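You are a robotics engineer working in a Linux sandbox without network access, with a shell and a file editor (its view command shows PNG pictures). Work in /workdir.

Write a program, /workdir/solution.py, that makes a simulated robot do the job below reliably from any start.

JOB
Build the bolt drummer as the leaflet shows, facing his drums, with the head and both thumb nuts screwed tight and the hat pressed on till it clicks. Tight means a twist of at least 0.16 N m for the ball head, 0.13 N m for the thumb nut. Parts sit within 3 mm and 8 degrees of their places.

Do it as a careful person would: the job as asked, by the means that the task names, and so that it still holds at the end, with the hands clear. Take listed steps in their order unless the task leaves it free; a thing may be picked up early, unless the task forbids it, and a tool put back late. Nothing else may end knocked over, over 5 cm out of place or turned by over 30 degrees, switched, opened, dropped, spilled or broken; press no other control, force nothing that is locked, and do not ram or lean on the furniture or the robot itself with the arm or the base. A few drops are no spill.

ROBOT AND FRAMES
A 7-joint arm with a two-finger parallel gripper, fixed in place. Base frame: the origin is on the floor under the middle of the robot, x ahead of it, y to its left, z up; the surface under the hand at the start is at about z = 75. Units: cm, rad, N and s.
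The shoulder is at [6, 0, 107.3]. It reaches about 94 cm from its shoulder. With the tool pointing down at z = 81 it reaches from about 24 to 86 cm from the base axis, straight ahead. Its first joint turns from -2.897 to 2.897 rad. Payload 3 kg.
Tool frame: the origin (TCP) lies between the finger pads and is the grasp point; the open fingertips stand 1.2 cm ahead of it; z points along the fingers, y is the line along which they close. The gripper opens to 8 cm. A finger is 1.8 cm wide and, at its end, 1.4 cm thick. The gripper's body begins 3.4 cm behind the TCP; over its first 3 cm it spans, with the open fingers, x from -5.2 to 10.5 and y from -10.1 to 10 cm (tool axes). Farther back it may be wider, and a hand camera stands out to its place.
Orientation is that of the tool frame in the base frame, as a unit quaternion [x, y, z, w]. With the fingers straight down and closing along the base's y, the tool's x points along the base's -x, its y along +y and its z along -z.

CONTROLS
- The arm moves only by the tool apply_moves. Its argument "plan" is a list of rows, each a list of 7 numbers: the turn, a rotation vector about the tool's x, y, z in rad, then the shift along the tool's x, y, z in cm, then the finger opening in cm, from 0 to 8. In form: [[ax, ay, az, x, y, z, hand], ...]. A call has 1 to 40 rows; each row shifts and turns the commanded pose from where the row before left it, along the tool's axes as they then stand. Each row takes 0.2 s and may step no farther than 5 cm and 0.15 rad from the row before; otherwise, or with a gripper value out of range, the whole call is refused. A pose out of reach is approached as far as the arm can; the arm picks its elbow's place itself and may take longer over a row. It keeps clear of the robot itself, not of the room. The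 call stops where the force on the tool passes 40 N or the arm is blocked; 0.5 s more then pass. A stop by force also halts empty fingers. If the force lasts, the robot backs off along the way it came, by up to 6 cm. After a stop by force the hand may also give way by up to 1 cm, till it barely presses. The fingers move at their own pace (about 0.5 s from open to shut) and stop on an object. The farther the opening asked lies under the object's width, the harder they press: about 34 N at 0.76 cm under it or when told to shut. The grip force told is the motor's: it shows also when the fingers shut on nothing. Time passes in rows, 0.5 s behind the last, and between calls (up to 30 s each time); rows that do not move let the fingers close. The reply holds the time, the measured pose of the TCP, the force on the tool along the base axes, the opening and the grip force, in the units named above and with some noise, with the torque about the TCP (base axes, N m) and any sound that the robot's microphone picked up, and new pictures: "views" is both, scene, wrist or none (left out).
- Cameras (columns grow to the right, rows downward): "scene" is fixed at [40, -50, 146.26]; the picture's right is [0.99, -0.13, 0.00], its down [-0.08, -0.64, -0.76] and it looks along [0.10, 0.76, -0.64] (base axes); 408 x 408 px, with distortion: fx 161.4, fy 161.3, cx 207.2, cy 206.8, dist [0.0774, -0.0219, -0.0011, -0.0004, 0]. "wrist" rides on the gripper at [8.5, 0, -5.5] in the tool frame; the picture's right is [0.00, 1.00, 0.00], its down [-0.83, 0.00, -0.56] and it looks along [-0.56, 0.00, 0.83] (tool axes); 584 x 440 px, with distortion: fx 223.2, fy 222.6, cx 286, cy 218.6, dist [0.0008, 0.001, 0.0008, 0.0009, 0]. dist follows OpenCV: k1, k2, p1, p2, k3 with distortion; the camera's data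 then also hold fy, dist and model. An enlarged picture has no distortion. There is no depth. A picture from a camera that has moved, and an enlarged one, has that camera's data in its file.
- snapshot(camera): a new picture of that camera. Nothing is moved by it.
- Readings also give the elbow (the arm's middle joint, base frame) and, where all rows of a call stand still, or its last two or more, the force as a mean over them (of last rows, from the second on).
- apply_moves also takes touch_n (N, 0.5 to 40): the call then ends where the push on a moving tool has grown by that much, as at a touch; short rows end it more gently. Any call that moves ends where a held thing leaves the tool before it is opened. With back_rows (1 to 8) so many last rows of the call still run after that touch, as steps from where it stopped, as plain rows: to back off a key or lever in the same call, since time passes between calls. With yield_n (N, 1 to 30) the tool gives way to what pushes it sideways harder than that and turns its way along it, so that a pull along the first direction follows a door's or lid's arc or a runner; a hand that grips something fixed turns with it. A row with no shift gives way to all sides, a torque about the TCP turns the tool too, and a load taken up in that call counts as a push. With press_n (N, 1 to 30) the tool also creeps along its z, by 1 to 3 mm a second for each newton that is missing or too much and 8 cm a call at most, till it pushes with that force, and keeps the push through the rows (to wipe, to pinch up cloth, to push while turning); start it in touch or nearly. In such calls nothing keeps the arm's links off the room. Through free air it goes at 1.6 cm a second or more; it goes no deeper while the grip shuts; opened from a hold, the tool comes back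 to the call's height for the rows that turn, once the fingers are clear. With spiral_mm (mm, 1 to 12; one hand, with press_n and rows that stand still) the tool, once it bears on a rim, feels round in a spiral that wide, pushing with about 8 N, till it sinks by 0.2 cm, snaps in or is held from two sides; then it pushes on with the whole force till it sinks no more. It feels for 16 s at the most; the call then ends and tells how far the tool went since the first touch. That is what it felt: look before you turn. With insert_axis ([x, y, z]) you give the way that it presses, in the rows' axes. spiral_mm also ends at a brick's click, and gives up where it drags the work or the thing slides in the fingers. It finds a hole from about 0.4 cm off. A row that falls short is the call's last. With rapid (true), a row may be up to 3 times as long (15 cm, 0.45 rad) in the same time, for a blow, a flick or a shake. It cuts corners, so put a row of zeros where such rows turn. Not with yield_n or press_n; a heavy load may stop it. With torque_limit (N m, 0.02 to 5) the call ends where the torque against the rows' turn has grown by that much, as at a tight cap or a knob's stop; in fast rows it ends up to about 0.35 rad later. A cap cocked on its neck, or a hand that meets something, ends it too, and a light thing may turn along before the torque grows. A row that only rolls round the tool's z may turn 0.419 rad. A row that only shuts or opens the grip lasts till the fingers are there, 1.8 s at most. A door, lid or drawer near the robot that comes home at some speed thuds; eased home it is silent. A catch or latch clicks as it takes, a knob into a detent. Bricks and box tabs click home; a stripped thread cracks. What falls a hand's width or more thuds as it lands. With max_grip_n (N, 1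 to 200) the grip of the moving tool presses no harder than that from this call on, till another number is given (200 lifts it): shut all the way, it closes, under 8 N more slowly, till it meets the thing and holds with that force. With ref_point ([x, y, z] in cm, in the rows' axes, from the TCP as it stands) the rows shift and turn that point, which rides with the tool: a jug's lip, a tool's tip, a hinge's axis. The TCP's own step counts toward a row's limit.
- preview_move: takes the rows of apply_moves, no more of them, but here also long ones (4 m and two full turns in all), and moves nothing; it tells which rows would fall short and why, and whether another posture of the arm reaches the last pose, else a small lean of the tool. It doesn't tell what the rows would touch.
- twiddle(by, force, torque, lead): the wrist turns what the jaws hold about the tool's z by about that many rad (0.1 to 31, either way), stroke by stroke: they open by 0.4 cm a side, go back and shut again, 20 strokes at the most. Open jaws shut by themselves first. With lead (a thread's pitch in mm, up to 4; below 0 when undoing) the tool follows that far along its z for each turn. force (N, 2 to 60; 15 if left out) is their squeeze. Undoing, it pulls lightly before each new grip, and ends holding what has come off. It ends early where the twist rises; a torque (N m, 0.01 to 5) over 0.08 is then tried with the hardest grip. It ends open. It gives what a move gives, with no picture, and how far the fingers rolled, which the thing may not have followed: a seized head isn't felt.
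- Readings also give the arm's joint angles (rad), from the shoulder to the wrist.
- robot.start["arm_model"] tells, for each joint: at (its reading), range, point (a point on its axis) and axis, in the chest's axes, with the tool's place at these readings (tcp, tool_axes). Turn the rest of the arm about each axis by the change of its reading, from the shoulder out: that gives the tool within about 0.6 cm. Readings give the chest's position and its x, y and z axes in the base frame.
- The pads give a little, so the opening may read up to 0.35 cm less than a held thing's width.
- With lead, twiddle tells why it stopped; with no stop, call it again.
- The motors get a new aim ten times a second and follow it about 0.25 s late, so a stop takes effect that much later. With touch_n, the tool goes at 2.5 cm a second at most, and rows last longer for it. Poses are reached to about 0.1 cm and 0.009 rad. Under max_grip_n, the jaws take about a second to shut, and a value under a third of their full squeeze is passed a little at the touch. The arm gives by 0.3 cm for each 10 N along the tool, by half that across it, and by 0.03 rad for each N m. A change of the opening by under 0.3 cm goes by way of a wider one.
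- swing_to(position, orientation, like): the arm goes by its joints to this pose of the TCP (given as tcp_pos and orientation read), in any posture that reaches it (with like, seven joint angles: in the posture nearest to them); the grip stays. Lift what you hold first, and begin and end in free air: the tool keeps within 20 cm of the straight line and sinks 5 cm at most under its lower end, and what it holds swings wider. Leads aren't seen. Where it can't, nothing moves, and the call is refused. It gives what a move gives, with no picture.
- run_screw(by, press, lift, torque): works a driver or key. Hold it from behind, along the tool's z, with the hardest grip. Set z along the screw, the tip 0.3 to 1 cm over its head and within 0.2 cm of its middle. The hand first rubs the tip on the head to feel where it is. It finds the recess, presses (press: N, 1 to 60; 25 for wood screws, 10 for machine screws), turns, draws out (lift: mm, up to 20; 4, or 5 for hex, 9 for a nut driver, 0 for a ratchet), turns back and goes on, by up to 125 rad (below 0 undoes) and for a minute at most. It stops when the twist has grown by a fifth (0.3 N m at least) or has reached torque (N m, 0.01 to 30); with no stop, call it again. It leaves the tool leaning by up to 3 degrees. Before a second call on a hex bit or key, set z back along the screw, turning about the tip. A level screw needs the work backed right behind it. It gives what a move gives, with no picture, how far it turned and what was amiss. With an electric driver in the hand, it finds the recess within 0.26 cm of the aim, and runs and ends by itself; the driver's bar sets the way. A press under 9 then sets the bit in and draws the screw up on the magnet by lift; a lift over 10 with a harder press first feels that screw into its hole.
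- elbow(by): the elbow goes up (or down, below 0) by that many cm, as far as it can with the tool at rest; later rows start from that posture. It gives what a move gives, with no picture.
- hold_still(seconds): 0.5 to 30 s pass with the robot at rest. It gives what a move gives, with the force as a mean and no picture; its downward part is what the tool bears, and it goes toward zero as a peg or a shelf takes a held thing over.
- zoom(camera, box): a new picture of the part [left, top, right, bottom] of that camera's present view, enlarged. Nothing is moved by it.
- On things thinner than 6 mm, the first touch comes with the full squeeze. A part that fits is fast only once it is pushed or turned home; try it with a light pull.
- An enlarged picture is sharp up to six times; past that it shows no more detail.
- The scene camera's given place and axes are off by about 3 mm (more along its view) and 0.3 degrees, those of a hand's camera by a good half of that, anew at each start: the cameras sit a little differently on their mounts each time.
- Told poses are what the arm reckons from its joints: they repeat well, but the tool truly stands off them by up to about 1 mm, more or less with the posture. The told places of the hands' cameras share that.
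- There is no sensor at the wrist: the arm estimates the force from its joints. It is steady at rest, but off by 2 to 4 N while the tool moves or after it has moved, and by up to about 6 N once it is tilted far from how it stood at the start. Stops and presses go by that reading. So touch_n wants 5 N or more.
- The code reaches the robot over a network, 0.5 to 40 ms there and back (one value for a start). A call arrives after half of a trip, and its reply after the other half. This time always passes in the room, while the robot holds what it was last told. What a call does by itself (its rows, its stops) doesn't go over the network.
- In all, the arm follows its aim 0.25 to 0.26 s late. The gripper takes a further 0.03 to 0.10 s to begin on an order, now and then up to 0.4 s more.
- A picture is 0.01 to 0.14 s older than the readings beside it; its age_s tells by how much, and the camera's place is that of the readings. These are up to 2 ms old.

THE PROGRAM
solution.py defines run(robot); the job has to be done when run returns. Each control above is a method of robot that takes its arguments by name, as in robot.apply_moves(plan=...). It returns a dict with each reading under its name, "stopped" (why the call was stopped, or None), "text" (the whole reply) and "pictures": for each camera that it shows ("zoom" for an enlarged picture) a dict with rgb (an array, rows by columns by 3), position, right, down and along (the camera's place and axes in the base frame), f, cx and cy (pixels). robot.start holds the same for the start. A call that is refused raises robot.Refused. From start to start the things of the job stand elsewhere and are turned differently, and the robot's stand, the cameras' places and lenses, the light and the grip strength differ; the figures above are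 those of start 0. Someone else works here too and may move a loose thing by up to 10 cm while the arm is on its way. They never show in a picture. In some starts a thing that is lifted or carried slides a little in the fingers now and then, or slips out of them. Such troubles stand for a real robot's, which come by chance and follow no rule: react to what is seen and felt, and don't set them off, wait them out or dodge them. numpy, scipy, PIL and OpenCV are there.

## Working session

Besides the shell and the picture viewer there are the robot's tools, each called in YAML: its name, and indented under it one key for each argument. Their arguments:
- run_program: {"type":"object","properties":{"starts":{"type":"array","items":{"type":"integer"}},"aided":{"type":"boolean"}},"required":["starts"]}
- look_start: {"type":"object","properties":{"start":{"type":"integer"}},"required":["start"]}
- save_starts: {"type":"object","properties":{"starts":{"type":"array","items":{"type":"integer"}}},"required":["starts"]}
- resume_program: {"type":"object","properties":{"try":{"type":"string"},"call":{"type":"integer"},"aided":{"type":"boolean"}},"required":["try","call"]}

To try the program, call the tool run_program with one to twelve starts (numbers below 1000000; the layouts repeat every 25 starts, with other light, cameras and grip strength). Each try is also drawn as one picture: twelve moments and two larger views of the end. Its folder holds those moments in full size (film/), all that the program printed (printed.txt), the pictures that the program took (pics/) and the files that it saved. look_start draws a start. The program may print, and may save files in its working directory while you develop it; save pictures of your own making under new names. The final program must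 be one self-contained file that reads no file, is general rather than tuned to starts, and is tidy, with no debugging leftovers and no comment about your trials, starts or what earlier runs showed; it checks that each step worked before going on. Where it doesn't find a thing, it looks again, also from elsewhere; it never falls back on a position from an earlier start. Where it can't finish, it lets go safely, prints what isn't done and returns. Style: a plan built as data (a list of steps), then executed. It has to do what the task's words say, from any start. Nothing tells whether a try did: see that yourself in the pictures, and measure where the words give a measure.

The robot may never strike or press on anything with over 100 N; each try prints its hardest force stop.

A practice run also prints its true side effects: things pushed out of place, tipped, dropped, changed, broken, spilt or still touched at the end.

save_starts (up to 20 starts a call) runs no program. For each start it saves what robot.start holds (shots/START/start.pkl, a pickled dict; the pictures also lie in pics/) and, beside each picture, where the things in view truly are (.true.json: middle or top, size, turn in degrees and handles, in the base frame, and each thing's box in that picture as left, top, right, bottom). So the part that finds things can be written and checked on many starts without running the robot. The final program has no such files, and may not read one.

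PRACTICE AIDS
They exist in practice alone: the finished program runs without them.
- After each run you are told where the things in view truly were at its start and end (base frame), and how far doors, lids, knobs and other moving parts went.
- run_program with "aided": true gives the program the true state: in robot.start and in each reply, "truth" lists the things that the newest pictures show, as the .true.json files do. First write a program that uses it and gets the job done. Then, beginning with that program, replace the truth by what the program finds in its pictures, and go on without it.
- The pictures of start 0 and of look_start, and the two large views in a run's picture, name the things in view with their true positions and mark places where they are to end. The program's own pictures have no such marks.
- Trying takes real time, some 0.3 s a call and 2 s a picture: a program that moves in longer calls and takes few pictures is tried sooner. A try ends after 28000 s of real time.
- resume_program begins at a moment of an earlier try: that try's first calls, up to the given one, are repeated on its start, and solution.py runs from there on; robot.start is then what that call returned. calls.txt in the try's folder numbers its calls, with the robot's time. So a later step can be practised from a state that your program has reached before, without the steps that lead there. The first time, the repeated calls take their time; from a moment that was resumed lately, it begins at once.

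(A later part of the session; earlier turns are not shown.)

```bash
cd /workdir; cat src/d_sight.py src/e_find.py
```

```text
# ---------------------------------------------------------------- fitting shapes to pictures

CLEAR = 30.0  # an edge with this many times the energy of the grain counts half
SPACING = 4.0  # pixels between outline points
CHANCE = 0.17  # the share of an outline that finds edges by chance


class View:
    """An undistorted picture with its camera, and the edges in it."""

    def __init__(self, picture, pose, covers=()):
        self.picture, self.pose, self.covers = picture, pose, list(covers)
        self.rgb, self.f, self.middle = picture["rgb"], picture["f"], np.array([picture["cx"], picture["cy"]])
        self.size, self.bearings = np.array(self.rgb.shape[1::-1]), {}

    @property
    def eye(self):
        return self.pose[:3, 3]

    def project(self, points):
        p = (points - self.eye) @ self.pose[:3, :3]
        return p[..., :2] / np.maximum(p[..., 2:], 0.1) * self.f + self.middle

    def project_shifted(self, points, offsets):
        """The pixels of the points (columns) at each offset (rows)."""
        axes = self.pose[:3, :3] @ [[self.f, 0, 0], [0, self.f, 0], [*self.middle, 1]]
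        x, y, z = np.float32((points - self.eye) @ axes).T[:, None] + np.float32(offsets @ axes).T[..., None]
        return np.stack([x / z, y / z], -1)

    def normals(self, points, tangents):
        return unit(self.project(points + 0.01 * tangents) - self.project(points))[..., ::-1] * [1, -1]

    def rays(self, pixels):
        p = (pixels - self.middle) / self.f
        return np.concatenate([p, np.ones_like(p[..., :1])], -1) @ self.pose[:3, :3].T

    def on_level(self, pixels, z):
        rays = self.rays(pixels)
        return self.eye + rays * (z - self.eye[2]) / np.minimum(rays[..., 2:], -1e-3)

    def shows(self, points, margin=2):
        pixels = self.project(points)
        return ((pixels > margin) & (pixels < self.size - 1 - margin)).all(-1)

    def scale(self, point):
        """Pixels per cm at that point."""
        return self.f / max((point - self.eye) @ self.pose[:3, 2], 1.0)

    @cached_property
    def gradients(self):
        """Each pixel's colour gradient, squared, as a vector of doubled angle."""
        image = cv2.GaussianBlur(np.sqrt(self.rgb.astype(np.float32) + 12), (0, 0), 0.9)
        gx, gy = cv2.Sobel(image, -1, 1, 0), cv2.Sobel(image, -1, 0, 1)
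        return np.stack([(gx * gx - gy * gy).sum(-1), 2 * (gx * gy).sum(-1)], -1)

    @cached_property
    def edges(self):
        """The gradients in units of the picture's grain."""
        return self.gradients / self.grain

    @cached_property
    def grain(self):
        return np.float32(np.percentile(length(self.gradients[::4, ::4]), 35) + 0.02)

    def bearing(self, sigma):
        """The way that clear edges run about each pixel."""
        sigma = 1.3 ** round(np.log(sigma) / np.log(1.3))
        if sigma not in self.bearings:
            soft = cv2.GaussianBlur(self.edges / (length(self.edges) + CLEAR)[..., None], (0, 0), sigma)
            self.bearings[sigma] = soft / np.maximum(length(soft), np.float32(1.5 / np.hypot(sigma, 1.5)))[..., None]
        return self.bearings[sigma]

    def without(self, bodies):
        """The same view less the edges that some known bodies account for."""
        known = np.zeros((*self.rgb.shape[:2], 3), np.float32)
        for shape, pose in bodies:
            if shape.radius > 5 or self.shows(carry(pose, shape.centre), -3 * self.scale(carry(pose, shape.centre))):
                points, tangents = seen_outline(shape, pose, self)
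                x, y = np.rint(self.project(points)).astype(int).T
                known[y, x] = np.column_stack([doubled(self.normals(points, tangents)), np.ones(len(x))])
        known = cv2.boxFilter(known, -1, (9, 9), normalize=False)
        along = (unit(known[..., :2]) * unit(self.edges)).sum(-1) * (known[..., 2] > 0.5)
        view = View(self.picture, self.pose, self.covers)
        view.grain, view.gradients = self.grain, self.gradients * np.clip(2.5 - 3 * along, 0, 1)[..., None] ** 2
        return view

    def colours(self, points):
        return sample(self.rgb, self.project(points)[None])[0].astype(float)


def told_pose(picture):
    return frame(picture["right"], picture["down"], picture["along"], picture["position"])


def sample(image, pixels):
    return cv2.remap(image, pixels.astype(np.float32), None, cv2.INTER_LINEAR, borderMode=cv2.BORDER_CONSTANT)


def doubled(normals):
    x, y = normals[..., 0], normals[..., 1]
    return np.stack([x * x - y * y, 2 * x * y], -1)


class Trace:
    """The edges that a view shows beside some outline points."""

    def __init__(self, view, points, tangents, reach):
        self.view, self.points = view, points
        self.pixels, self.normals = view.project(points), view.normals(points, tangents)
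        steps = np.arange(-np.ceil(reach) - 1, np.ceil(reach) + 2)
        tensor = sample(view.edges, self.pixels[:, None] + steps[:, None] * self.normals[:, None])
        energy = 3 * (tensor * doubled(self.normals)[:, None]).sum(-1) - 2 * length(tensor)
        strength = np.sqrt(np.maximum(energy, 0))
        before, here, after = strength[:, :-2], strength[:, 1:-1], strength[:, 2:]
        peak = (here > before) & (here >= after)
        self.offsets = steps[1:-1] + peak * 0.5 * (after - before) / np.maximum(2 * here - before - after, 1e-6)
        self.weights = peak * here ** 2 / (here ** 2 + CLEAR)

    def match(self, moved, sigma):
        """For outline points moved so far along their normals: the way to the best edge, and its worth."""
        gaps = self.offsets - moved[:, None]
        worth = self.weights * np.exp(-0.5 * (gaps / sigma) ** 2)
        best = np.arange(len(worth)), worth.argmax(1)
        return gaps[best], worth[best]

    def slopes(self, pivot):
        """How a turn about the pivot and a shift move each point along its normal, in pixels."""
        view = self.view
        p = (self.points - view.eye) @ view.pose[:3, :3]
        inward = -(self.normals * p[:, :2]).sum(1) / p[:, 2]
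        shifts = np.column_stack([self.normals, inward]) * view.f / p[:, 2:] @ view.pose[:3, :3].T
        return np.hstack([np.cross(self.points - pivot, shifts), shifts])


def seen_outline(shape, pose, view, covers=(), spacing=SPACING):
    """The outline points and tangents of a shape that a view shows past the covering (shape, pose) pairs."""
    step = spacing / view.scale(carry(pose, shape.centre))
    points, tangents = shape.outline(carry(inverse(pose), view.eye), step, lambda p: view.shows(carry(pose, p)))
    points, tangents = carry(pose, points), tangents @ pose[:3, :3].T
    keep = np.ones(len(points), bool)
    sight = Rod(carry(pose, shape.centre), view.eye, shape.radius)
    for cover, place in [*covers, *view.covers]:
        if sight.distance(carry(place, cover.centre)) < cover.radius:
            back = inverse(place)
            keep[keep] = ~cover.covers(carry(back, points[keep]), carry(back, view.eye))
    return points[keep], tangents[keep]


def lattice(spans, step):
    """Offsets on a grid that reaches both ways along each row of spans."""
    grids = [np.linspace(-1, 1, 1 + 2 * int(np.ceil(length(span) / step))) for span in spans]
    return np.stack(np.meshgrid(*grids), -1).reshape(-1, len(spans)) @ spans


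def all_round(worths, ways):
    """The sum of what outline points found beyond chance; it counts less where all their edges run one way."""
    total = (worths - CHANCE).sum(-1)
    return total - np.minimum(length((worths - CHANCE) @ ways), np.abs(total)) ** 2 / (np.abs(total) + 1e-9)


def edges_met(view, points, tangents, offsets, step):
    """For each offset of an outline, about how many of its points meet an edge."""
    if not len(points):
        return np.zeros(len(offsets))
    bearing = view.bearing(0.6 * step * view.scale(points[0]))
    ways = doubled(view.normals(points, tangents))
    met = sample(bearing, view.project_shifted(points, offsets)) * ways.astype(np.float32)
    return all_round(np.clip(met[..., 0] + met[..., 1], -0.2, 1), ways)


def sweep(shape, poses, views, spans, step, covers=()):
    """Of some poses, shifted on a grid along the rows of spans, the one whose outline meets the most edges."""
    offsets = lattice(np.array(spans), step)
    met = [sum(edges_met(view, *seen_outline(shape, pose, view, covers, 10), offsets, step) for view in views)
           for pose in poses]
    i, j = np.unravel_index(np.argmax(met), np.shape(met))
    return shift(*offsets[j]) @ poses[i]


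class Match(NamedTuple):
    pose: np.ndarray
    support: float  # the share of the outline that was found
    proof: float  # its length in cm, less what chance would give


def nudged(pose, pivot, change):
    return shift(*(pivot + change[3:])) @ turn(change[:3]) @ shift(*-pivot) @ pose


def fit(shape, pose, views, freedom, reach, covers=(), pivot=None):
    """Moves a shape until its outline lies on the edges in the views.

    The columns of freedom are the likely changes (turn about the pivot, shift); reach is how far
    the outline may be off, in cm.
    """
    start, amounts = pose, np.zeros(freedom.shape[1])
    pivot = carry(pose, shape.centre) if pivot is None else pivot
    scales = [view.scale(pivot) for view in views]
    while True:
        sigmas = [max(reach * s / 2, 0.9) for s in scales]
        outlines = [seen_outline(shape, pose, view, covers) for view in views]
        traces = [(Trace(view, *outline, 3 * sigma), sigma)
                  for view, outline, sigma in zip(views, outlines, sigmas) if len(outline[0])]
        if not traces:
            return Match(start, 0.0, 0.0)
        slopes = [trace.slopes(pivot + (freedom @ amounts)[3:]) @ freedom for trace, _ in traces]
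        traced = amounts
        for _ in range(6):
            normal, pull, worths = np.eye(len(amounts)), -amounts, []
            for (trace, sigma), slope in zip(traces, slopes):
                gaps, worth = trace.match(slope @ (amounts - traced), sigma)
                weighted = slope.T * worth / (3 * sigma) ** 2
                normal, pull = normal + weighted @ slope, pull + weighted @ gaps
                worths.append(worth)
            amounts = amounts + np.linalg.solve(normal, pull)
        pose = nudged(start, pivot, freedom @ amounts)
        if max(sigmas) <= 0.9:
            proof = sum(all_round(worth, doubled(trace.normals)) * SPACING / trace.view.scale(pivot)
                        for worth, (trace, _) in zip(worths, traces))
            return Match(pose, float(np.concatenate(worths).mean()), float(proof))
        reach *= 0.45


def likelier(expected, other):
    """The expected match or part, unless the other has clearly more proof."""
    return other if other.proof > max(1.15 * expected.proof, expected.proof + 0.5) else expected


def loose(turns, shifts, axes=np.eye(4)):
    """Freedom to turn about and shift along the given axes by about so much."""
    return np.kron(np.eye(2), axes[:3, :3]) * np.concatenate([np.broadcast_to(turns, 3), np.broadcast_to(shifts, 3)])


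# ---------------------------------------------------------------- finding things

def board_in(views):
    """The pose of the blue board in the views' frame, to about 2 cm; None where they don't show it."""
    axis = np.arange(-100.0, 100.0, 0.5)
    grid = np.stack(np.meshgrid(axis, axis, [BOARD]), -1)[:, :, 0]
    blues = []
    for view in views:
        red, _, blue = np.float32(sample(view.rgb, view.project(grid))).transpose(2, 0, 1)
        blues.append(np.where(view.shows(grid), np.clip((blue - red) / (blue + red + 10) / 0.06 - 1.5, -1, 1), np.nan))
    blue, guesses = np.nan_to_num(np.fmax.reduce(blues)), []
    for yaw in np.arange(0, 2 * np.pi, deg(2)):
        turned = carry(turn(Z * yaw), grid)[..., :2]
        level = sample(blue, (turned - axis[0]) * 2)
        board, margin, plate = (cv2.boxFilter(level, -1, size, normalize=False)
                                for size in ((137, 59), (153, 75), (41, 25)))
        worth = (2 * board - margin - 2 * np.roll(plate, -10, 0)) / (137 * 59)
        guesses.append((worth.max(), shift(*turned.reshape(-1, 2)[worth.argmax()]) @ turn(Z * yaw)))
    worth, pose = max(guesses, key=lambda guess: guess[0])
    return pose if worth > 0.4 else None


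@cache
def rough_outline(shape, direction):
    return shape.outline(shape.centre + 28 * unit(np.array(direction, float)), 0.4)


def rough_match(shape, pose, views, offsets):
    """The best of some shifts of a pose, and about how many cm of its outline meet edges there."""
    met = 0
    for view in views:
        direction = unit(carry(inverse(pose), view.eye) - shape.centre)
        points, tangents = rough_outline(shape, tuple(np.rint(4 * direction)))
        points, tangents = carry(pose, points), tangents @ pose[:3, :3].T
        shown = view.shows(points)
        met = met + edges_met(view, points[shown], tangents[shown], offsets, 0.25)
    return shift(*offsets[met.argmax()]) @ pose, 0.4 * met.max()


def warmth(points, views):
    """How much redder than blue some points look."""
    shares = []
    for view in views:
        if view.shows(points).any():
            red, _, blue = view.colours(points[view.shows(points)]).T
            shares.append(np.median((red - blue) / (red + blue + 10)))
    return np.mean(shares) if shares else 0.0


def depth_in(body, others):
    """How deep a body reaches into any of some others."""
    (shape, pose), deepest = body, 0.0
    for other, place in others:
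        if length(carry(pose, shape.centre) - carry(place, other.centre)) < shape.radius + other.radius:
            between = inverse(place) @ pose
            deepest = max(deepest, -other.distance(carry(between, shape.cloud)).min(),
                          -shape.distance(carry(inverse(between), other.cloud)).min())
    return deepest


def gap_to(point, bodies):
    return min(shape.distance(carry(inverse(pose), point)) for shape, pose in bodies)


def busyness(view):
    """How much strong edge lies about every fourth pixel, apart from the things at the back of the desk."""
    pixels = np.stack(np.meshgrid(*(np.arange(0, side, 4.0) for side in view.size)), -1)
    ground = view.on_level(pixels, DESK + 0.1)
    free = (np.min([block.distance(ground) for block in NEIGHBOURS], 0) > 0.5) & (ground[..., 1] > FRONT + 0.4)
    energy = length(view.gradients) ** 2
    strong = cv2.blur(energy / (energy + 800), (4, 4))[::4, ::4] * free
    return cv2.GaussianBlur(strong, (0, 0), 0.1 * view.scale(np.median(ground, (0, 1))))


def busy_spots(views, x, y):
    """The places over a patch of the ground where all views show something, the busiest first."""
    grid = np.stack(np.meshgrid(np.arange(x[0] - 1, x[1] + 1, 0.25), np.arange(y[0] - 1, y[1] + 1, 0.25), [0.0]), -1)
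    grid = grid[:, :, 0] + ground_under(grid) * Z
    heights = np.array([0.6, 1.3, 2.0, 2.8, 3.6, 4.5])
    maps = [busyness(view) for view in views]
    votes = np.array([np.min([sample(busy, view.project(grid + Z * height) / 4) for view, busy in zip(views, maps)], 0)
                      * (1 - 0.06 * height) for height in heights])
    best = votes.max(0)
    peaks = (best == cv2.dilate(best, np.ones((5, 5)))) & (best > 0.06)
    peaks[:2], peaks[-2:], peaks[:, :2], peaks[:, -2:] = (False,) * 4
    return (grid + Z * heights[votes.argmax(0)][..., None])[peaks][np.argsort(-best[peaks])]


def settled(name, pose, views, covers, reach):
    """A part fitted from about this pose; upright where nothing speaks against that."""
    shape = KIT[name].shape
    match = fit(shape, pose, views, loose(0.15, 0.3), reach, covers)
    axis = match.pose[:3, 2] * np.sign(match.pose[2, 2])
    if angle(axis, Z) < deg(7):
        upright = nudged(match.pose, carry(match.pose, shape.centre), np.append(np.cross(axis, Z), np.zeros(3)))
        plain = fit(shape, upright, views, loose((0.004, 0.004, 0.1), 0.1), 0.1, covers)
        if plain.proof > 0.93 * match.proof:
            match = plain
    return Part(name, right_way_up(KIT[name], match.pose, views), match.support, match.proof)


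def right_way_up(kind, pose, views):
    """The pose, or the flipped one where the colour of the end that shows asks for that."""
    if not kind.pale_top:
        return pose
    facing = np.array([unit(carry(inverse(pose), view.eye))[2] for view in views])
    best = np.abs(facing).argmax()
    end = carry(pose, ring(Z * kind.height * (facing[best] > 0), Z, 0.8, 0.3)[0])
    return pose @ kind.flip if (warmth(end, [views[best]]) < 0.17) != (facing[best] > 0) else pose


def believable(part, views, others):
    """Whether a fitted part has its colour, and rests on something without reaching into it."""
    cloud = carry(part.pose, part.kind.shape.cloud)
    height = (cloud[:, 2] - ground_under(cloud)).min()
    return (part.support > 0.22 and height > -0.35 and depth_in(part.body, others) < 0.3
            and (height < 0.4 or gap_to(part.middle, others) < 1.0)
            and min(block.distance(cloud).min() for block in NEIGHBOURS) > -0.4
            and (not part.kind.warm or warmth((cloud + part.middle / 4) / 1.25, views) > 0.1))


def judged(guesses, views, others, count=7):
    """The likeliest of some rough guesses (name, pose, worth), fitted; those that hold up, the best first."""
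    likely = sorted((guess for guess in guesses if guess[2] > 0.5), key=lambda guess: -guess[2])[:count]
    parts = [settled(name, pose, views, others, 0.4) for name, pose, _ in likely]
    return sorted((part for part in parts if believable(part, views, others)), key=lambda part: -part.worth)


def guesses_about(spot, views, names, share=1 / 3):
    """Rough guesses at what lies on the ground about a spot: the best share of each kind's ways to rest."""
    foot, guesses = np.append(spot[:2], ground_under(spot)), []
    for name in names:
        kind, bests = KIT[name], []
        for rest in kind.rests:
            rough = []
            for posture in kind.postures(rest):
                offsets = lattice(np.diag(np.maximum(carry(posture, kind.trunk).max(0) + 0.2, 1.0))[:2], 0.25)
                offsets[:, 2] = ground_under(foot + offsets) - foot[2]
                rough.append((name, *rough_match(kind.shape, shift(*foot) @ posture, views, offsets)))
            bests.append(max(rough, key=lambda guess: guess[2]))
        guesses += sorted(bests, key=lambda guess: -guess[2])[:1 + int(len(bests) * share)]
    return guesses


def guesses_on(rest, views, names):
    """Rough guesses at what stands upright on a peg's shoulder."""
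    guesses = []
    for name in names:
        kind = KIT[name]
        foot = shift(*rest - Z * kind.mouth)
        turns = np.arange(0, 2 * np.pi / kind.sides, 0.17) if kind.sides else [0]
        rough = [(name, *rough_match(kind.shape, foot @ turn(Z * a), views, np.zeros((1, 3)))) for a in turns]
        guesses.append(max(rough, key=lambda guess: guess[2]))
    return guesses


def recognise(views, x, y, names, known):
    """What parts of some kinds the views may show on a patch of the ground, apart from the known bodies."""
    others, parts, sure = FITTINGS + known, [], []
    for px, py, _, shoulder, _ in PEGS:
        if x[0] < px < x[1] and y[0] < py < y[1]:
            found = judged(guesses_on(np.array([px, py, shoulder]), views, names), views, others)
            found = [part for part in found if length(part.pose[:2, 3] - (px, py)) < 0.25 and part.pose[2, 2] > 0.98]
            parts, sure = parts + found, sure + [part.body for part in found[:1] if part.certain]
    views = [view.without([(BASE, HERE), (RACK, HERE), *known, *sure]) for view in views]
    for spot in busy_spots(views, x, y):
        if gap_to(spot, others + sure) > 0.7 and min(block.distance(spot) for block in NEIGHBOURS) > 0.3:
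            found = judged(guesses_about(spot, views, names), views, others + sure)
            parts, sure = parts + found, sure + [part.body for part in found[:1] if part.certain]
    return parts


def picked_out(candidates, names):
    """The best choice of some candidates that can be there together, one at most for each entry of names."""
    rivalries = []
    for part in sorted(candidates, key=lambda part: -part.worth):
        for rivals in rivalries:
            if length(part.middle - rivals[0].middle) < 1.0 or depth_in(part.body, [rivals[0].body]) > 0.25:
                rivals.append(part)
                break
        else:
            rivalries.append([part])
    table = [[next((part for part in rivals if part.name == name), None) for name in names] for rivals in rivalries]
    worths = np.reshape([[max(part.worth, 0) if part else 0 for part in row] for row in table], (-1, len(names)))
    return [table[i][j] for i, j in zip(*linear_sum_assignment(worths, maximize=True)) if table[i][j]]
```

```bash
cd /workdir; cat src/f_reach.py src/g_arm.py src/h_bench.py
```

```text
# ---------------------------------------------------------------- what the arm can reach

SHOULDER = (6.0, 0.0, 0.0)  # from the chest
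UPPER_ARM, FOREARM, WRIST_BACK, WRIST_ASIDE, FOREARM_BEND = 32.66, 39.28, 20.7, 8.8, deg(12.1)


def dot(a, b):
    return (a * b).sum(-1)


class Posture:
    """How the arm stands, with its elbow up, at each of some tool poses."""

    def __init__(self, tools, shoulder):
        x, z, tip = tools[..., :3, 0], tools[..., :3, 2], tools[..., :3, 3]
        aside = unit((tip - shoulder) * (1, 1, 0))
        for _ in range(6):
            self.wrist = tip - WRIST_BACK * z - WRIST_ASIDE * aside
            self.span, way = length(self.wrist - shoulder), unit(self.wrist - shoulder)
            left = unit(np.cross(Z, way))
            cosine = (FOREARM ** 2 + self.span ** 2 - UPPER_ARM ** 2) / (2 * FOREARM * self.span)
            dip = (np.arccos(np.clip(cosine, -1, 1)) + FOREARM_BEND)[..., None]
            self.forearm = np.cos(dip) * way - np.sin(dip) * np.cross(way, left)
            aside = unit(self.forearm - dot(self.forearm, z)[..., None] * z)
        self.hinge = np.cross(aside, z)
        self.bend = np.arccos(np.clip(dot(self.forearm, z), -1, 1))
        self.swivel = np.arccos(np.clip(dot(self.hinge, left), -1, 1))
        self.roll = wrap(np.arctan2(dot(np.cross(x, aside), z), -dot(x, aside)) + 0.78) - 0.78

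    @property
    def strain(self):
        """How awkward it is; infinite where the arm can't take it or would touch the room."""
        nearness = np.stack([(self.span - 67) / 4.8, (38 - self.span) / 12, (0.6 - self.bend) / 0.4,
                             (self.swivel - 1.1) / 0.85, (self.roll - 1.2) / 0.8, (-2.75 - self.roll) / 0.8])
        strain = (1.3 * np.maximum(nearness, 0) ** 2 + 100 * np.maximum(nearness - 0.75, 0) ** 2).sum(0)
        links = np.stack([self.wrist + 7 * self.hinge, self.wrist - 7 * self.hinge, self.wrist - 14 * self.forearm])
        gap = np.min([block.distance(links).min(0) for block in NEIGHBOURS] + [links[..., 2].min(0) - 78], 0)
        return np.where((nearness.max(0) < 1) & (gap > 7), strain, np.inf)


def way_between(a, b, shoulder):
    """Tool poses from a to b that turn the wrist the way that stays within its range."""
    def split(pose):
        lean = aligning(-Z, pose[:3, 2])
        x = (inverse(lean) @ pose)[:3, 0]
        roll = Posture(pose, shoulder).roll
        return cv2.Rodrigues(lean[:3, :3])[0][:, 0], roll + wrap(azimuth(pose[:3, 3]) - np.arctan2(-x[1], -x[0]) - roll)

    def azimuth(point):
        return np.arctan2(point[1] - shoulder[1], point[0] - shoulder[0])

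    (lean_a, roll_a), (lean_b, roll_b) = split(a), split(b)
    count = 2 + int(max(length(b[:3, 3] - a[:3, 3]) / 4, (abs(roll_b - roll_a) + length(lean_a) + length(lean_b)) / 0.12))
    for straightening in (0, 1):
        poses = []
        for t in np.linspace(0, 1, count):
            point = (1 - t) * a[:3, 3] + t * b[:3, 3]
            lean = ((1 - t) * lean_a + t * lean_b) * (1 - straightening * np.sin(np.pi * t))
            poses.append(shift(*point) @ turn(lean) @ downward(azimuth(point) - (1 - t) * roll_a - t * roll_b, (0, 0, 0)))
        if np.isfinite(Posture(np.array(poses), shoulder).strain).all():
            break
    return poses


# ---------------------------------------------------------------- keeping clear

def rise_past(planes, points):
    """How far a convex body must rise to leave all of some points behind it."""
    up = np.where(np.abs(planes[:, 2]) < 1e-6, 1e-6, planes[:, 2])
    crossings = (points @ planes[:, :3].T + planes[:, 3]) / up
    enters, leaves = crossings[:, up > 0].max(1), crossings[:, up < 0].min(1)
    return leaves[enters < leaves].max(initial=-np.inf)


class Room:
    """The things that the hand keeps clear of: the fixed ones and the given bodies."""

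    def __init__(self, bodies):
        self.points = np.vstack([carry(pose, shape.cloud) for shape, pose in FITTINGS + bodies])

    def plus(self, body):
        room = Room([body])
        room.points = np.vstack([self.points, carry(body[1], body[0].cloud)])
        return room

    def near(self, corners, margin):
        low, high = corners.min(0) - margin, corners.max(0) + margin
        x, y, z = self.points.T
        return self.points[(z > low[2]) & (x > low[0]) & (x < high[0]) & (y > low[1]) & (y < high[1])]

    def rise(self, tool, blocks, margin):
        """How far some blocks that ride on the tool must rise to be clear, there and all the way up."""
        needed = -np.inf
        for block in blocks:
            rim, normals = carry(tool, block.rim), block.planes[:, :3] @ tool[:3, :3].T
            planes = np.column_stack([normals, block.planes[:, 3] - normals @ tool[:3, 3] - margin])
            needed = max(needed, rise_past(planes, self.near(rim, margin)),
                         (ground_under(rim, margin) + margin - rim[:, 2]).max())
            for neighbour in NEIGHBOURS:
                if neighbour.distance(rim).min() < margin:
                    needed = max(needed, rise_past(neighbour.planes * (1, 1, -1, 1) - (0, 0, 0, margin), rim * (1, 1, -1)))
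        return needed

    def headroom(self, tool, opening, margin=0.1):
        """How far the hand must rise to be clear; its body keeps more distance than its fingers."""
        return max(self.rise(tool, fingers(round(opening, 1)).solids, margin), self.rise(tool, HAND, margin + 0.2))

    def touches(self, tool, blocks, margin):
        back = inverse(tool)
        return any(block.distance(carry(back, self.near(carry(tool, block.rim), margin))).min(initial=np.inf) < margin
                   for block in blocks)


# ---------------------------------------------------------------- the arm

class Setback(Exception):
    """Something did not go as planned; the step can be taken up anew."""


class Failure(Exception):
    """The job can't go on."""


class Arm:
    """Moves the tool and takes pictures, reckoning in the frame of origin."""

    def __init__(self, robot):
        self.robot, self.reading = robot, dict(robot.start)
        self.origin, self.correction, self.opening, self.clicked = np.eye(4), np.eye(4), 8.0, False
        self.lens = robot.snapshot(camera="wrist")["pictures"]["wrist"]
        self.mount = inverse(self.tool) @ told_pose(self.lens)

    def call(self, control, **arguments):
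        try:
            reply = getattr(self.robot, control)(**arguments)
        except self.robot.Refused as refusal:
            raise Setback(str(refusal)) from refusal
        self.reading.update(reply)
        self.clicked |= any(line.startswith("heard") and ("snap" in line or "click" in line)
                            for line in reply["text"].splitlines())
        return reply

    @property
    def tool(self):
        axes = Rotation.from_quat(self.reading["orientation"]).as_matrix().T
        return inverse(self.origin) @ frame(*axes, self.reading["tcp_pos"])

    @property
    def shoulder(self):
        return carry(inverse(self.origin), np.add(self.reading["chest position"], SHOULDER))

    @property
    def width(self):
        return self.reading["grip_width"]

    @property
    def fingers(self):
        return fingers(round(self.width, 1)), self.tool

    def strain(self, tools):
        return Posture(np.asarray(tools), self.shoulder).strain

    def rows(self, start, end, pace):
        """A straight way from one pose to another."""
        way, rotation = end[:3, 3] - start[:3, 3], turn_between(start, end)
        count = int(max(1, np.ceil(length(way) / pace), np.ceil(length(rotation) / 0.14)))
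        return [[*rotation / count, *way @ (start @ turn(rotation * i / count))[:3, :3] / count, self.opening]
                for i in range(count)]

    def rest(self, count=1):
        return [[0.0] * 6 + [self.opening]] * int(count)

    def run_rows(self, rows, **options):
        """Tells whether all rows ran without a stop."""
        for first in range(0, len(rows), 40):
            if self.call("apply_moves", plan=np.array(rows[first:first + 40]).tolist(), **options)["stopped"]:
                return False
        return True

    def move(self, *poses, pace=4.5):
        """Goes through some poses in free air."""
        poses, rows = [self.tool, *poses], []
        for a, b in zip(poses, poses[1:]):
            upright = length((b - a)[:2, 3]) < 0.3 < abs(b[2, 3] - a[2, 3])
            rows += self.rest(upright and bool(rows)) + self.rows(a, b, pace) + self.rest(upright)
        if not self.run_rows(rows + self.rest(not upright)):
            raise Setback(self.reading["stopped"])

    def settle(self, pose):
        """Takes up the small rest of the way to a pose."""
        for _ in range(4):
            if length(self.tool[:3, 3] - pose[:3, 3]) < 0.05 and length(turn_between(self.tool, pose)) < 0.008:
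                return
            self.move(pose)
        if length(self.tool[:3, 3] - pose[:3, 3]) > 0.2 or length(turn_between(self.tool, pose)) > 0.03:
            raise Setback("the arm falls short of its aim")

    def feel(self, pose, pace):
        """Goes slowly to a pose, and tells whether it got there without meeting anything."""
        for _ in range(6):
            before = self.tool[:3, 3]
            if self.run_rows(self.rows(self.tool, pose, pace), touch_n=7):
                return True
            if length(self.tool[:3, 3] - before) < 0.15 or self.width < 0.3:
                break
        return False

    def rise(self, height, pace=2.0):
        self.move(shift(z=height) @ self.tool, pace=pace)

    def travel(self, goal, room, load=()):
        """Goes to a pose over the things in the room; load are blocks that ride on the tool."""
        poses = way_between(self.tool, goal, self.shoulder)
        lowest, opening = min(poses[0][2, 3], goal[2, 3]), max(self.opening, self.width)
        needed = np.array([max(lowest, pose[2, 3] + max(room.headroom(pose, opening, 1.2), room.rise(pose, load, 1.5)))
                           for pose in poses])
        needed[[0, -1]] = np.maximum(needed[[0, -1]], (poses[0][2, 3], goal[2, 3]))
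        spacing = length((poses[1] - poses[0])[:2, 3]) + 8 * length(turn_between(poses[0], poses[1]))
        apart = np.abs(np.subtract.outer(*[np.arange(len(poses))] * 2))
        heights = (needed - 0.5 * spacing * np.maximum(apart - 1, 0)).max(1)
        poses = [shift(z=height - pose[2, 3]) @ pose for pose, height in zip(poses, heights)]
        self.move(*poses, pace=3.0 if load else 4.8)
        if length(self.tool[:3, 3] - poses[-1][:3, 3]) > 1.0 or length(turn_between(self.tool, goal)) > 0.08:
            raise Setback("the arm falls short of its aim")
        if heights[-1] > goal[2, 3] + 0.1:
            self.move(goal, pace=3.0)

    @property
    def crooked(self):
        """Whether the elbow has strayed from over the way to the wrist."""
        way = Posture(self.tool, self.shoulder).wrist - self.shoulder
        aside = unit(np.cross(Z, way)) @ (carry(inverse(self.origin), self.reading["elbow"]) - self.shoulder)
        return abs(aside) > 8 or abs(self.reading["joint angles"][2]) > 1.3

    def straighten(self):
        """Goes to a place high over the desk's near side, in a posture with the elbow up."""
        self.rise(max(103 - self.tool[2, 3], 0), pace=4.0)
        out = unit(-self.shoulder * (1, 1, 0))
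        home = downward(np.arctan2(out[1], out[0]), (*(self.shoulder + 48 * out)[:2], 104))
        self.move(*way_between(self.tool, home, self.shoulder))
        home = self.origin @ home
        self.call("swing_to", position=home[:3, 3].tolist(),
                  orientation=Rotation.from_matrix(home[:3, :3]).as_quat().tolist(),
                  like=[float(np.arctan2(-home[1, 0], -home[0, 0])), 0, 0, 2.3, 0, 0.9, 0])

    def grip(self, opening, **options):
        self.opening = float(np.clip(opening, 0, 8))
        self.run_rows(self.rest(2), **options)

    def camera(self, tool):
        return View(self.lens, tool @ self.mount @ self.correction)

    def look(self, points):
        """A picture by the wrist camera, enlarged so as to hold these points."""
        camera = self.camera(self.tool)
        pixels, whole = camera.project(points), camera.size / 2
        low, high = np.clip(pixels.min(0), 0, 2 * whole), np.clip(pixels.max(0), 0, 2 * whole)
        half = np.clip(((high - low) / 2 / whole).max(), 1 / 6, 1) * whole
        middle = np.clip((low + high) / 2, half, 2 * whole - half)
        reply = self.robot.zoom(camera="wrist", box=[*map(float, middle - half), *map(float, middle + half)])
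        return self.view(reply["pictures"]["zoom"], [self.fingers])

    def view(self, picture, covers=()):
        return View(picture, inverse(self.origin) @ told_pose(picture) @ self.correction, covers)

    def calibrate(self):
        """Finds how the wrist camera truly sits from where it sees the open fingers; tells whether it did."""
        tool, pads = self.tool, pad_edges(self.width)
        views = [self.look(carry(tool, [(0.3, side * (self.width / 2 + 0.5), -0.2)])) for side in (-1, 1)]
        views, camera = [self.view(view.picture) for view in views], views[0].pose
        seen = sweep(pads, [tool], views, camera[:3, :3].T * [[0.6], [0.6], [0.9]], 0.08)
        match = fit(pads, seen, views, loose(0.001, 0.25, camera), 0.1, pivot=camera[:3, 3])
        if match.support > 0.5:
            self.correction = self.correction @ inverse(camera) @ tool @ inverse(match.pose) @ camera
        return match.support > 0.5


# ---------------------------------------------------------------- keeping track of the parts

AHEAD = deg(90)
WHOLE_DESK, WIDER_DESK = ((-47, 35), (FRONT, 21.5)), ((-60, 45), (FRONT, 23))
STATIONS = [((-10, -2.5, 101.5), (10, -2.5, 101.5)),  # pairs of places to look at a patch from
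            ((7, -9, 98), (-7, 3, 98)),
            ((-9, -9, 97), (6, 4, 99))]


def about(point, radius):
    return point + corners((-radius, radius), (-radius, radius), (-0.6 * radius, 0.6 * radius))


def levelled(pose):
    """The level frame that puts the plinth where this pose of the board does."""
    yaw = turn(Z * np.arctan2(pose[1, 0], pose[0, 0]))
    return shift(*carry(pose, PLINTH.centre) - carry(yaw, PLINTH.centre)) @ yaw


def camera_turn(views, places):
    """How the camera is turned on its mount, from the places where views from several sides put one point."""
    slopes = np.array([view.pose[:3, :3] @ np.cross(np.eye(3), carry(inverse(view.pose), place)).T
                       for view, place in zip(views, places)])
    slopes, errors = (slopes - slopes.mean(0)).reshape(-1, 3), (np.mean(places, 0) - places).ravel()
    return turn(np.linalg.solve(slopes.T @ slopes + 100 * np.eye(3), slopes.T @ errors))


class Bench:
    """What lies loose, what is built, and the looking that finds it out."""

    def __init__(self, arm, names):
        self.arm, self.names, self.loose, self.built, self.mistaken = arm, names, [], [], []
        self.viewpoints = cycle(STATIONS)

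    def bodies(self, without=None):
        return [part.body for part in self.loose + self.built if part is not without]

    def room(self, without=None):
        return Room(self.bodies(without))

    @property
    def unbuilt(self):
        return Counter(self.names) - Counter(part.name for part in self.built)

    @property
    def missing(self):
        return list((self.unbuilt - Counter(part.name for part in self.loose)).elements())

    def strike_off(self, part):
        self.loose.remove(part)
        self.mistaken.append(part)

    def enter(self, part):
        """Lists a part as loose; where that is one too many, the least likely other goes, and its place is told."""
        others = sorted((other for other in self.loose if other.name == part.name), key=lambda other: other.worth)
        self.loose.append(part)
        if len(others) >= self.unbuilt[part.name]:
            self.strike_off(others[0])
            return others[0].middle

    def find_board(self):
        """Puts the arm's origin on the board, and calibrates the camera."""
        arm = self.arm
        scene = arm.robot.start["pictures"]["scene"]
        views = [View(picture, told_pose(picture)) for picture in (scene, arm.lens)]
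        for azimuth in (0, 0.9, -0.9, None):
            if (board := board_in(views)) is not None:
                break
            if azimuth is None:
                raise Failure("the board is not to be seen")
            arm.move(*way_between(arm.tool, turn(Z * azimuth) @ downward(0, (50, 0, 115)), arm.shoulder))
            views.append(arm.look(about(arm.tool[:3, 3], 100)))
        arm.origin = board
        arm.straighten()
        if not any(self.measure_board(np.array([0, -5, rise])) for rise in (0, -3, 3)):
            raise Failure("the board can't be measured")

    def measure_board(self, middle):
        """Looks at the board from four places to settle its pose and the camera's; tells whether that held up."""
        arm, whole, close = self.arm, [], []
        for station in self.stations(middle, [(-12, -7, 101), (12, -7, 101), (12, 7, 98), (-12, 7, 98)]):
            self.visit(station)
            whole += [arm.look(BASE.cloud)] if len(whole) < 2 else []
            close.append(arm.look(about(PLINTH.centre, 9)))
        if (board := board_in(whole)) is None:
            return False
        board = fit(BASE, board, whole, loose((0.002, 0.002, 0.03), (0.6, 0.6, 0.2)), 1.2).pose
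        places = [carry(fit(PLINTH, board, [view], loose(0.004, 0.3), 0.5).pose, PLINTH.centre) for view in close]
        arm.correction = arm.correction @ camera_turn(close, places)
        if not arm.calibrate():
            return False
        views = [arm.view(view.picture) for view in whole + close]
        match = fit(BASE, board, views, loose((0.002, 0.002, 0.02), 0.4), 0.8)
        arm.origin = arm.origin @ levelled(match.pose)
        return match.support > 0.3

    def stations(self, middle, offsets):
        """Tool poses at these offsets from a place, drawn toward the arm till it takes them with ease."""
        poses = np.array([downward(AHEAD, middle + offset) for offset in offsets])
        away = (middle - self.arm.shoulder) * (1, 1, 0)
        ways = [shift(*unit(away) * np.sign(50 - length(away)) * way) @ poses for way in range(40)]
        return min(ways, key=lambda way: max(self.arm.strain(way).max(), 0.3))

    def visit(self, station):
        """Takes the hand to a place to look from, or as near to it as the arm gets."""
        for again in (False, True):
            if again or self.arm.crooked:
                self.arm.straighten()
            with suppress(Setback):
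                return self.arm.travel(station, self.room())

    def find(self, name, last_seen=None):
        """A loose part of that name; it is looked for near where it was last seen, then everywhere."""
        patches = [WHOLE_DESK, WHOLE_DESK, WIDER_DESK]
        if last_seen is not None:
            patches.insert(0, ((last_seen[0] - 13, last_seen[0] + 13), np.clip(last_seen[1] + [-13, 13], FRONT, 24)))
        while name not in [part.name for part in self.loose]:
            if not patches:
                raise Failure(f"the {name} is nowhere to be seen")
            self.survey(*patches.pop(0))
        return max((part for part in self.loose if part.name == name), key=lambda part: part.worth)

    def survey(self, x, y):
        """Looks over a patch of the desk, tile by tile, for the missing parts."""
        xs, ys = (np.linspace(*span, 1 + int(np.ceil((span[1] - span[0]) / size))) for span, size in ((x, 21), (y, 15)))
        tiles = [(a, b) for row, b in enumerate(zip(ys, ys[1:])) for a in list(zip(xs, xs[1:]))[::(-1) ** row]]
        names, candidates, sure = self.missing, [], []
        offsets, self.arm.opening = next(self.viewpoints), 8.0
        for a, b in tiles:
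            views = []
            for station in self.stations(np.array([np.mean(a), np.mean(b), 0]), offsets):
                self.visit(station)
                views.append(self.arm.look(corners((a[0] - 2.5, a[1] + 2.5), (b[0] - 2.5, b[1] + 2.5), (DESK + 2,))))
            found = recognise(views, a, b, sorted(set(names)), self.bodies() + [part.body for part in sure])
            candidates += [part for part in found if not any(part.name == other.name and not part.certain
                           and length(part.middle - other.middle) < 0.5 for other in self.mistaken)]
            sure = [part for part in picked_out(candidates, names) if part.certain]
            if len(sure) == len(names):
                break
        self.loose += picked_out(candidates, names)
```

```bash
cd /workdir; cat src/i_plan.py src/k_job.py
```

```text
# ---------------------------------------------------------------- planning how to move a part

PAD_POINTS = [(0, 0.2, 0), (0, 0.5, 0.05), (0, 0.8, 0.2),  # where on a pad a part may lie: x, z and cost
              (0.3, 0.7, 0.25), (-0.3, 0.7, 0.25), (0.58, 0.88, 0.6), (-0.58, 0.88, 0.6)]
PAD_EDGE_POINTS = [(0, 0.6, 0), (0, 1.0, 0.6), (0.68, 1.0, 0.9), (-0.68, 1.0, 0.9)]
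CLEARANCES = [(1.6, 0.3, 0), (1.4, 0.1, 0.3), (2.6, 0.1, 0.4),  # spare opening, distance to be kept, and cost
              (0.7, 0.1, 0.8), (0.6, 0.01, 2.5)]
LETTING_GO = 0.8  # how far the fingers open to let go


class Seat(NamedTuple):
    """Where a part is to be put."""
    pose: np.ndarray
    lead: float = 0.0  # how far above that it first meets its post
    slack: float = 0.0

    @property
    def drop(self):
        """How far it may slide down by itself."""
        return max(self.lead - 1.0, 0.1) + self.slack


class Grasp(NamedTuple):
    pose: np.ndarray  # of the tool as it comes, in the part's frame
    closed: np.ndarray  # the same, once the part has settled between the fingers
    width: float
    span: float  # what the fingers must go round
    cost: float


class Picks(NamedTuple):
    """The grasps that may suit a part where it lies."""
    grasps: list
    bounds: np.ndarray  # the least that each may cost
    best: callable  # tells for an index the true cost, and the grasp at the best of the part's like sides


class Move(NamedTuple):
    cost: float
    grasp: Grasp
    seat: Seat


def grasps_at(kind, pinches, pad_points):
    grasps = []
    for middle, way, width, cost, skew in pinches:
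        span = width / np.cos(skew) + 2 * abs(np.tan(skew))
        for side in (1, -1) if kind.sides == 1 else (1,):
            across = shift(*middle) @ aligning(Y, side * way)
            skewed = shift(*middle) @ turn(X * skew) @ shift(*np.negative(middle))
            for pitch, (x, z, pad_cost) in product(deg(np.arange(0, 360, 7.5)), pad_points):
                closed = across @ turn(Y * pitch) @ shift(-x, 0, -z)
                grasps.append(Grasp(skewed @ closed, closed, width, span, cost + pad_cost))
    return grasps


@cache
def sure_grasps(kind):
    return grasps_at(kind, kind.pinches, PAD_POINTS)


@cache
def all_grasps(kind):
    return sure_grasps(kind) + grasps_at(kind, kind.handles, PAD_EDGE_POINTS)


def cheapest(bounds, cost_of, enough):
    """The least (cost, index, detail) by cost_of, trying indices in the order of lower bounds for their costs."""
    best = np.inf, None, None
    for index in np.argsort(bounds):
        if bounds[index] >= best[0] or not enough:
            break
        cost, detail = cost_of(index)
        enough -= np.isfinite(cost)
        best = (cost, index, detail) if cost < best[0] else best
    return best


class Planner:
    """Finds grasps that suit both where a part lies and where it goes; room is all but that part."""

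    def __init__(self, kind, room, shoulder, shunned=()):
        self.kind, self.room, self.shoulder, self.shunned = kind, room, shoulder, shunned
        self.corners = np.vstack([block.faces.reshape(-1, 3) for block in HAND[:3]])
        self.corners = np.vstack([np.unique(self.corners, axis=0), corners((-0.9, 0.9), (-1.5, 1.5), (1.2,))])

    def bounds(self, tools, drop=0.0):
        """The least that some tool poses cost: for their lean, the arm's strain and their height over the ground."""
        lean, bounds = np.arccos(np.clip(-tools[..., 2, 2], -1, 1)), np.full(tools.shape[:-2], np.inf)
        tools, fair = tools[lean < deg(65)], lean < deg(65)
        points = self.corners @ tools[:, :3, :3].transpose(0, 2, 1) + tools[:, None, :3, 3]
        low = np.maximum((ground_under(points) + 0.1 - points[..., 2]).max(-1, initial=0), 0)
        bounds[fair] = np.where(low > drop, np.inf, Posture(tools, self.shoulder).strain + (lean[fair] / 0.6) ** 2)
        return bounds

    def pick_cost(self, tool, grasp, room):
        """What a pick costs for its tightness, and the opening to come down with."""
        cost = sum(1.5 for other in self.shunned if np.abs(other - tool).max() < 0.4)
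        if not room.touches(tool, fingers(round(grasp.span + 0.3, 1)).solids, 0.08):
            for spare, margin, tightness in CLEARANCES:
                if grasp.span + spare <= 8.2 and room.headroom(tool, min(grasp.span + spare, 8), margin) <= 0:
                    return cost + tightness, min(grasp.span + spare, 8)
        return np.inf, None

    def opening(self, part, grasp):
        """The opening to come down with for a grasp; None where it can't be taken."""
        tool = part.pose @ grasp.pose
        if np.isfinite(self.bounds(tool[None])[0]):
            return self.pick_cost(tool, grasp, self.room.plus(part.body))[1]

    def put_cost(self, tool, width, seat):
        """What putting a part costs for how far above its seat the hand must stop, and that height."""
        height = max(self.room.headroom(tool, width + LETTING_GO, 0.12), 0)
        if height <= seat.drop:
            height = max(height, self.room.rise(tool, fingers(round(width, 1)).solids, 0.12))
        return (height * (0.3 if self.kind.sides else 0.12) if height <= seat.drop else np.inf), height

    def best_put(self, tools, bounds, width, seat):
        def cost_of(i):
            cost, height = self.put_cost(tools[i], width, seat)
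            return bounds[i] + cost, height
        return cheapest(bounds, cost_of, 5)

    def put(self, held, width, seat, near=None):
        """For a part held so: the cost, its pose on the seat and the height to let go at. Near is a tool pose to keep to."""
        poses = seat.pose @ self.kind.alike
        tools = poses @ inverse(held)
        bounds = self.bounds(tools, seat.drop)
        if near is not None:
            bounds += 3 * np.minimum(np.abs(tools - near)[:, :3, :3].max((1, 2)), 0.3)
        cost, index, height = self.best_put(tools, bounds, width, seat)
        return cost, None if index is None else poses[index], height

    def options(self, pose, tools, drop=0.0):
        """Some tool poses in the part's frame (rows), on a part in all its like poses (columns), and their bounds."""
        tools = (pose @ self.kind.alike)[None] @ np.reshape(tools, (-1, 1, 4, 4))
        return tools, self.bounds(tools, drop)

    def picks(self, pose, grasps):
        tools, bounds = self.options(pose, [grasp.pose for grasp in grasps])
        bounds += np.array([[grasp.cost] for grasp in grasps])
        fair, room = np.flatnonzero(np.isfinite(bounds).any(1)), self.room.plus((self.kind.shape, pose))

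        @cache
        def best(index):
            g = fair[index]
            cost, i, _ = cheapest(bounds[g], lambda i: (bounds[g, i] + self.pick_cost(tools[g, i], grasps[g], room)[0], 0), 5)
            alike = self.kind.alike[i or 0]
            return cost, grasps[g]._replace(pose=alike @ grasps[g].pose, closed=alike @ grasps[g].closed)

        return Picks([grasps[g] for g in fair], bounds[fair].min(1), best)

    def floor(self, picks, seat):
        """The least that a move with one of some picks to a seat may cost."""
        bounds = self.options(seat.pose, [grasp.closed for grasp in picks.grasps], seat.drop)[1]
        return (picks.bounds + bounds.min(1)).min(initial=np.inf)

    def move(self, picks, seat):
        """The best move with one of some picks straight to a seat, or None."""
        tools, bounds = self.options(seat.pose, [grasp.closed for grasp in picks.grasps], seat.drop)

        def cost_of(g):
            putting = self.best_put(tools[g], bounds[g], picks.grasps[g].width, seat)[0]
            picking, grasp = picks.best(g) if np.isfinite(putting) else (np.inf, None)
            return picking + putting, grasp

        cost, _, grasp = cheapest(picks.bounds + bounds.min(1), cost_of, 25)
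        return grasp and Move(cost, grasp, seat)

    def free_spots(self):
        """Some places on the board with room for the part, the best first."""
        grid = np.stack(np.meshgrid(np.arange(-30, 31, 1.5), np.arange(-11, 12, 1.5), [BOARD]), -1).reshape(-1, 3)
        free = np.minimum(KDTree(self.room.points[:, :2]).query(grid[:, :2])[0], PLATE_BLOCK.distance(grid + 0.5 * Z))
        worth = np.where(free > self.kind.shape.radius + 1, np.minimum(free, 7), -np.inf)
        worth -= np.abs(length((grid - self.shoulder)[:, :2]) - 62) / 6
        spots = []
        for _ in range(3):
            spots.append(grid[worth.argmax()])
            worth[length(grid - spots[-1]) < 10] -= 10
        return spots

    def detour(self, picks, seat):
        """The best first move of two that take the part to a seat by way of a free place, at the cost of both."""
        stands = [self.kind.postures(down) for down in self.kind.stands or self.kind.rests[:2]]
        stops = [Seat(shift(*spot) @ posture) for spot in self.free_spots()
                 for postures in stands for posture in postures[::1 + len(postures) // 14]]
        onward = [self.picks(stop.pose, sure_grasps(self.kind)) for stop in stops]

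        def cost_of(i):
            first = self.move(picks, stops[i])
            second = first and self.move(onward[i], seat)
            return (first.cost + second.cost, first) if second else (np.inf, None)

        floors = np.array([self.floor(picks, stop) + self.floor(again, seat) for stop, again in zip(stops, onward)])
        cost, _, first = cheapest(floors, cost_of, 3)
        return first and first._replace(cost=cost)

    def plan(self, pose, seat):
        """The next move to make with a part that is to go to a seat, or None."""
        direct = self.move(self.picks(pose, sure_grasps(self.kind)), seat)
        if direct and direct.cost < 6:
            return direct
        detour = self.detour(self.picks(pose, all_grasps(self.kind)), seat)
        return detour if not direct or detour and detour.cost + 1 < direct.cost else direct


# ---------------------------------------------------------------- the job

def on(support, z, name, yaw=0.0, action="slide_on", thread=None):
    """The step that puts a part over a post or pin (x, y, top) down to height z."""
    x, y, top = support
    return Step(action, name, Seat(shift(x, y, z) @ turn(Z * yaw), top - z - KIT[name].mouth), thread)


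CENTRE_POST, LEFT_POST, RIGHT_POST = (0, 8.8, 86.6), (-8.21, 6.6, 83.46), (8.21, 6.6, 84.49)
LEFT_PIN, RIGHT_PIN, CROWN = (-4.2, 3, 80.2), (4.2, 3, 80.2), (0, 8.8, 88.25)
HEAD_THREAD = Thread(pitch=0.125, entry=0.45, grip=1.75, spare=-0.7, stroke=0.4, strokes=30, twist=0.18)
NUT_THREAD = Thread(pitch=0.1, entry=0.62, grip=1.42, spare=1.0, stroke=0.09, strokes=12, twist=0.14)

PLAN = [  # in the leaflet's order
    on(LEFT_PIN, PLATE, "brass sleeve"),
    on(RIGHT_PIN, PLATE, "brass sleeve"),
    on(CENTRE_POST, PLATE, "long nut"),
    Step("slide_on", "ball bearing", Seat(shift(0, 1.3, 78.73) @ turn(X * deg(90)), 0.7)),
    on(CENTRE_POST, 79.6, "wide washer"),
    on(RIGHT_PIN, 79.1, "six-sided drum"),
    on(LEFT_PIN, 79.1, "copper drum"),
    on(CENTRE_POST, 79.85, "leg nut", yaw=deg(1)),  # tightening the head turns both nuts back a little
    on(RIGHT_POST, PLATE, "tall sleeve"),
    on(LEFT_POST, PLATE, "steel sleeve"),
    on(CENTRE_POST, 81.05, "coil spring"),
    on(LEFT_POST, 80.9, "small cymbal"),
    on(CENTRE_POST, 84.08, "arm nut", yaw=deg(2)),
    on(RIGHT_POST, 82.9, "large cymbal"),
    on(LEFT_POST, 81.35, "felt washer"),
    on(CENTRE_POST, 85.2, "ball head", action="screw_on", thread=HEAD_THREAD),
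    on(LEFT_POST, 81.83, "small cymbal"),
    on(CROWN, 87.72, "hat", action="press_on"),
    on(LEFT_POST, 82.27, "thumb nut", action="screw_on", thread=NUT_THREAD),
    on(RIGHT_POST, 83.37, "thumb nut", action="screw_on", thread=NUT_THREAD),
]


def run(robot):
    arm, steps = Arm(robot), list(PLAN)
    builder = Builder(arm, Bench(arm, [step.name for step in steps]))
    try:
        builder.bench.find_board()
        while steps:
            builder.do(steps[0])
            steps.pop(0)
        print("The drummer is built.")
    except (Failure, Setback) as reason:
        print(f"Stopped: {reason}. Not done: {', '.join(step.name for step in steps)}.")
    builder.recover()
    with suppress(Setback):
        arm.straighten()
```

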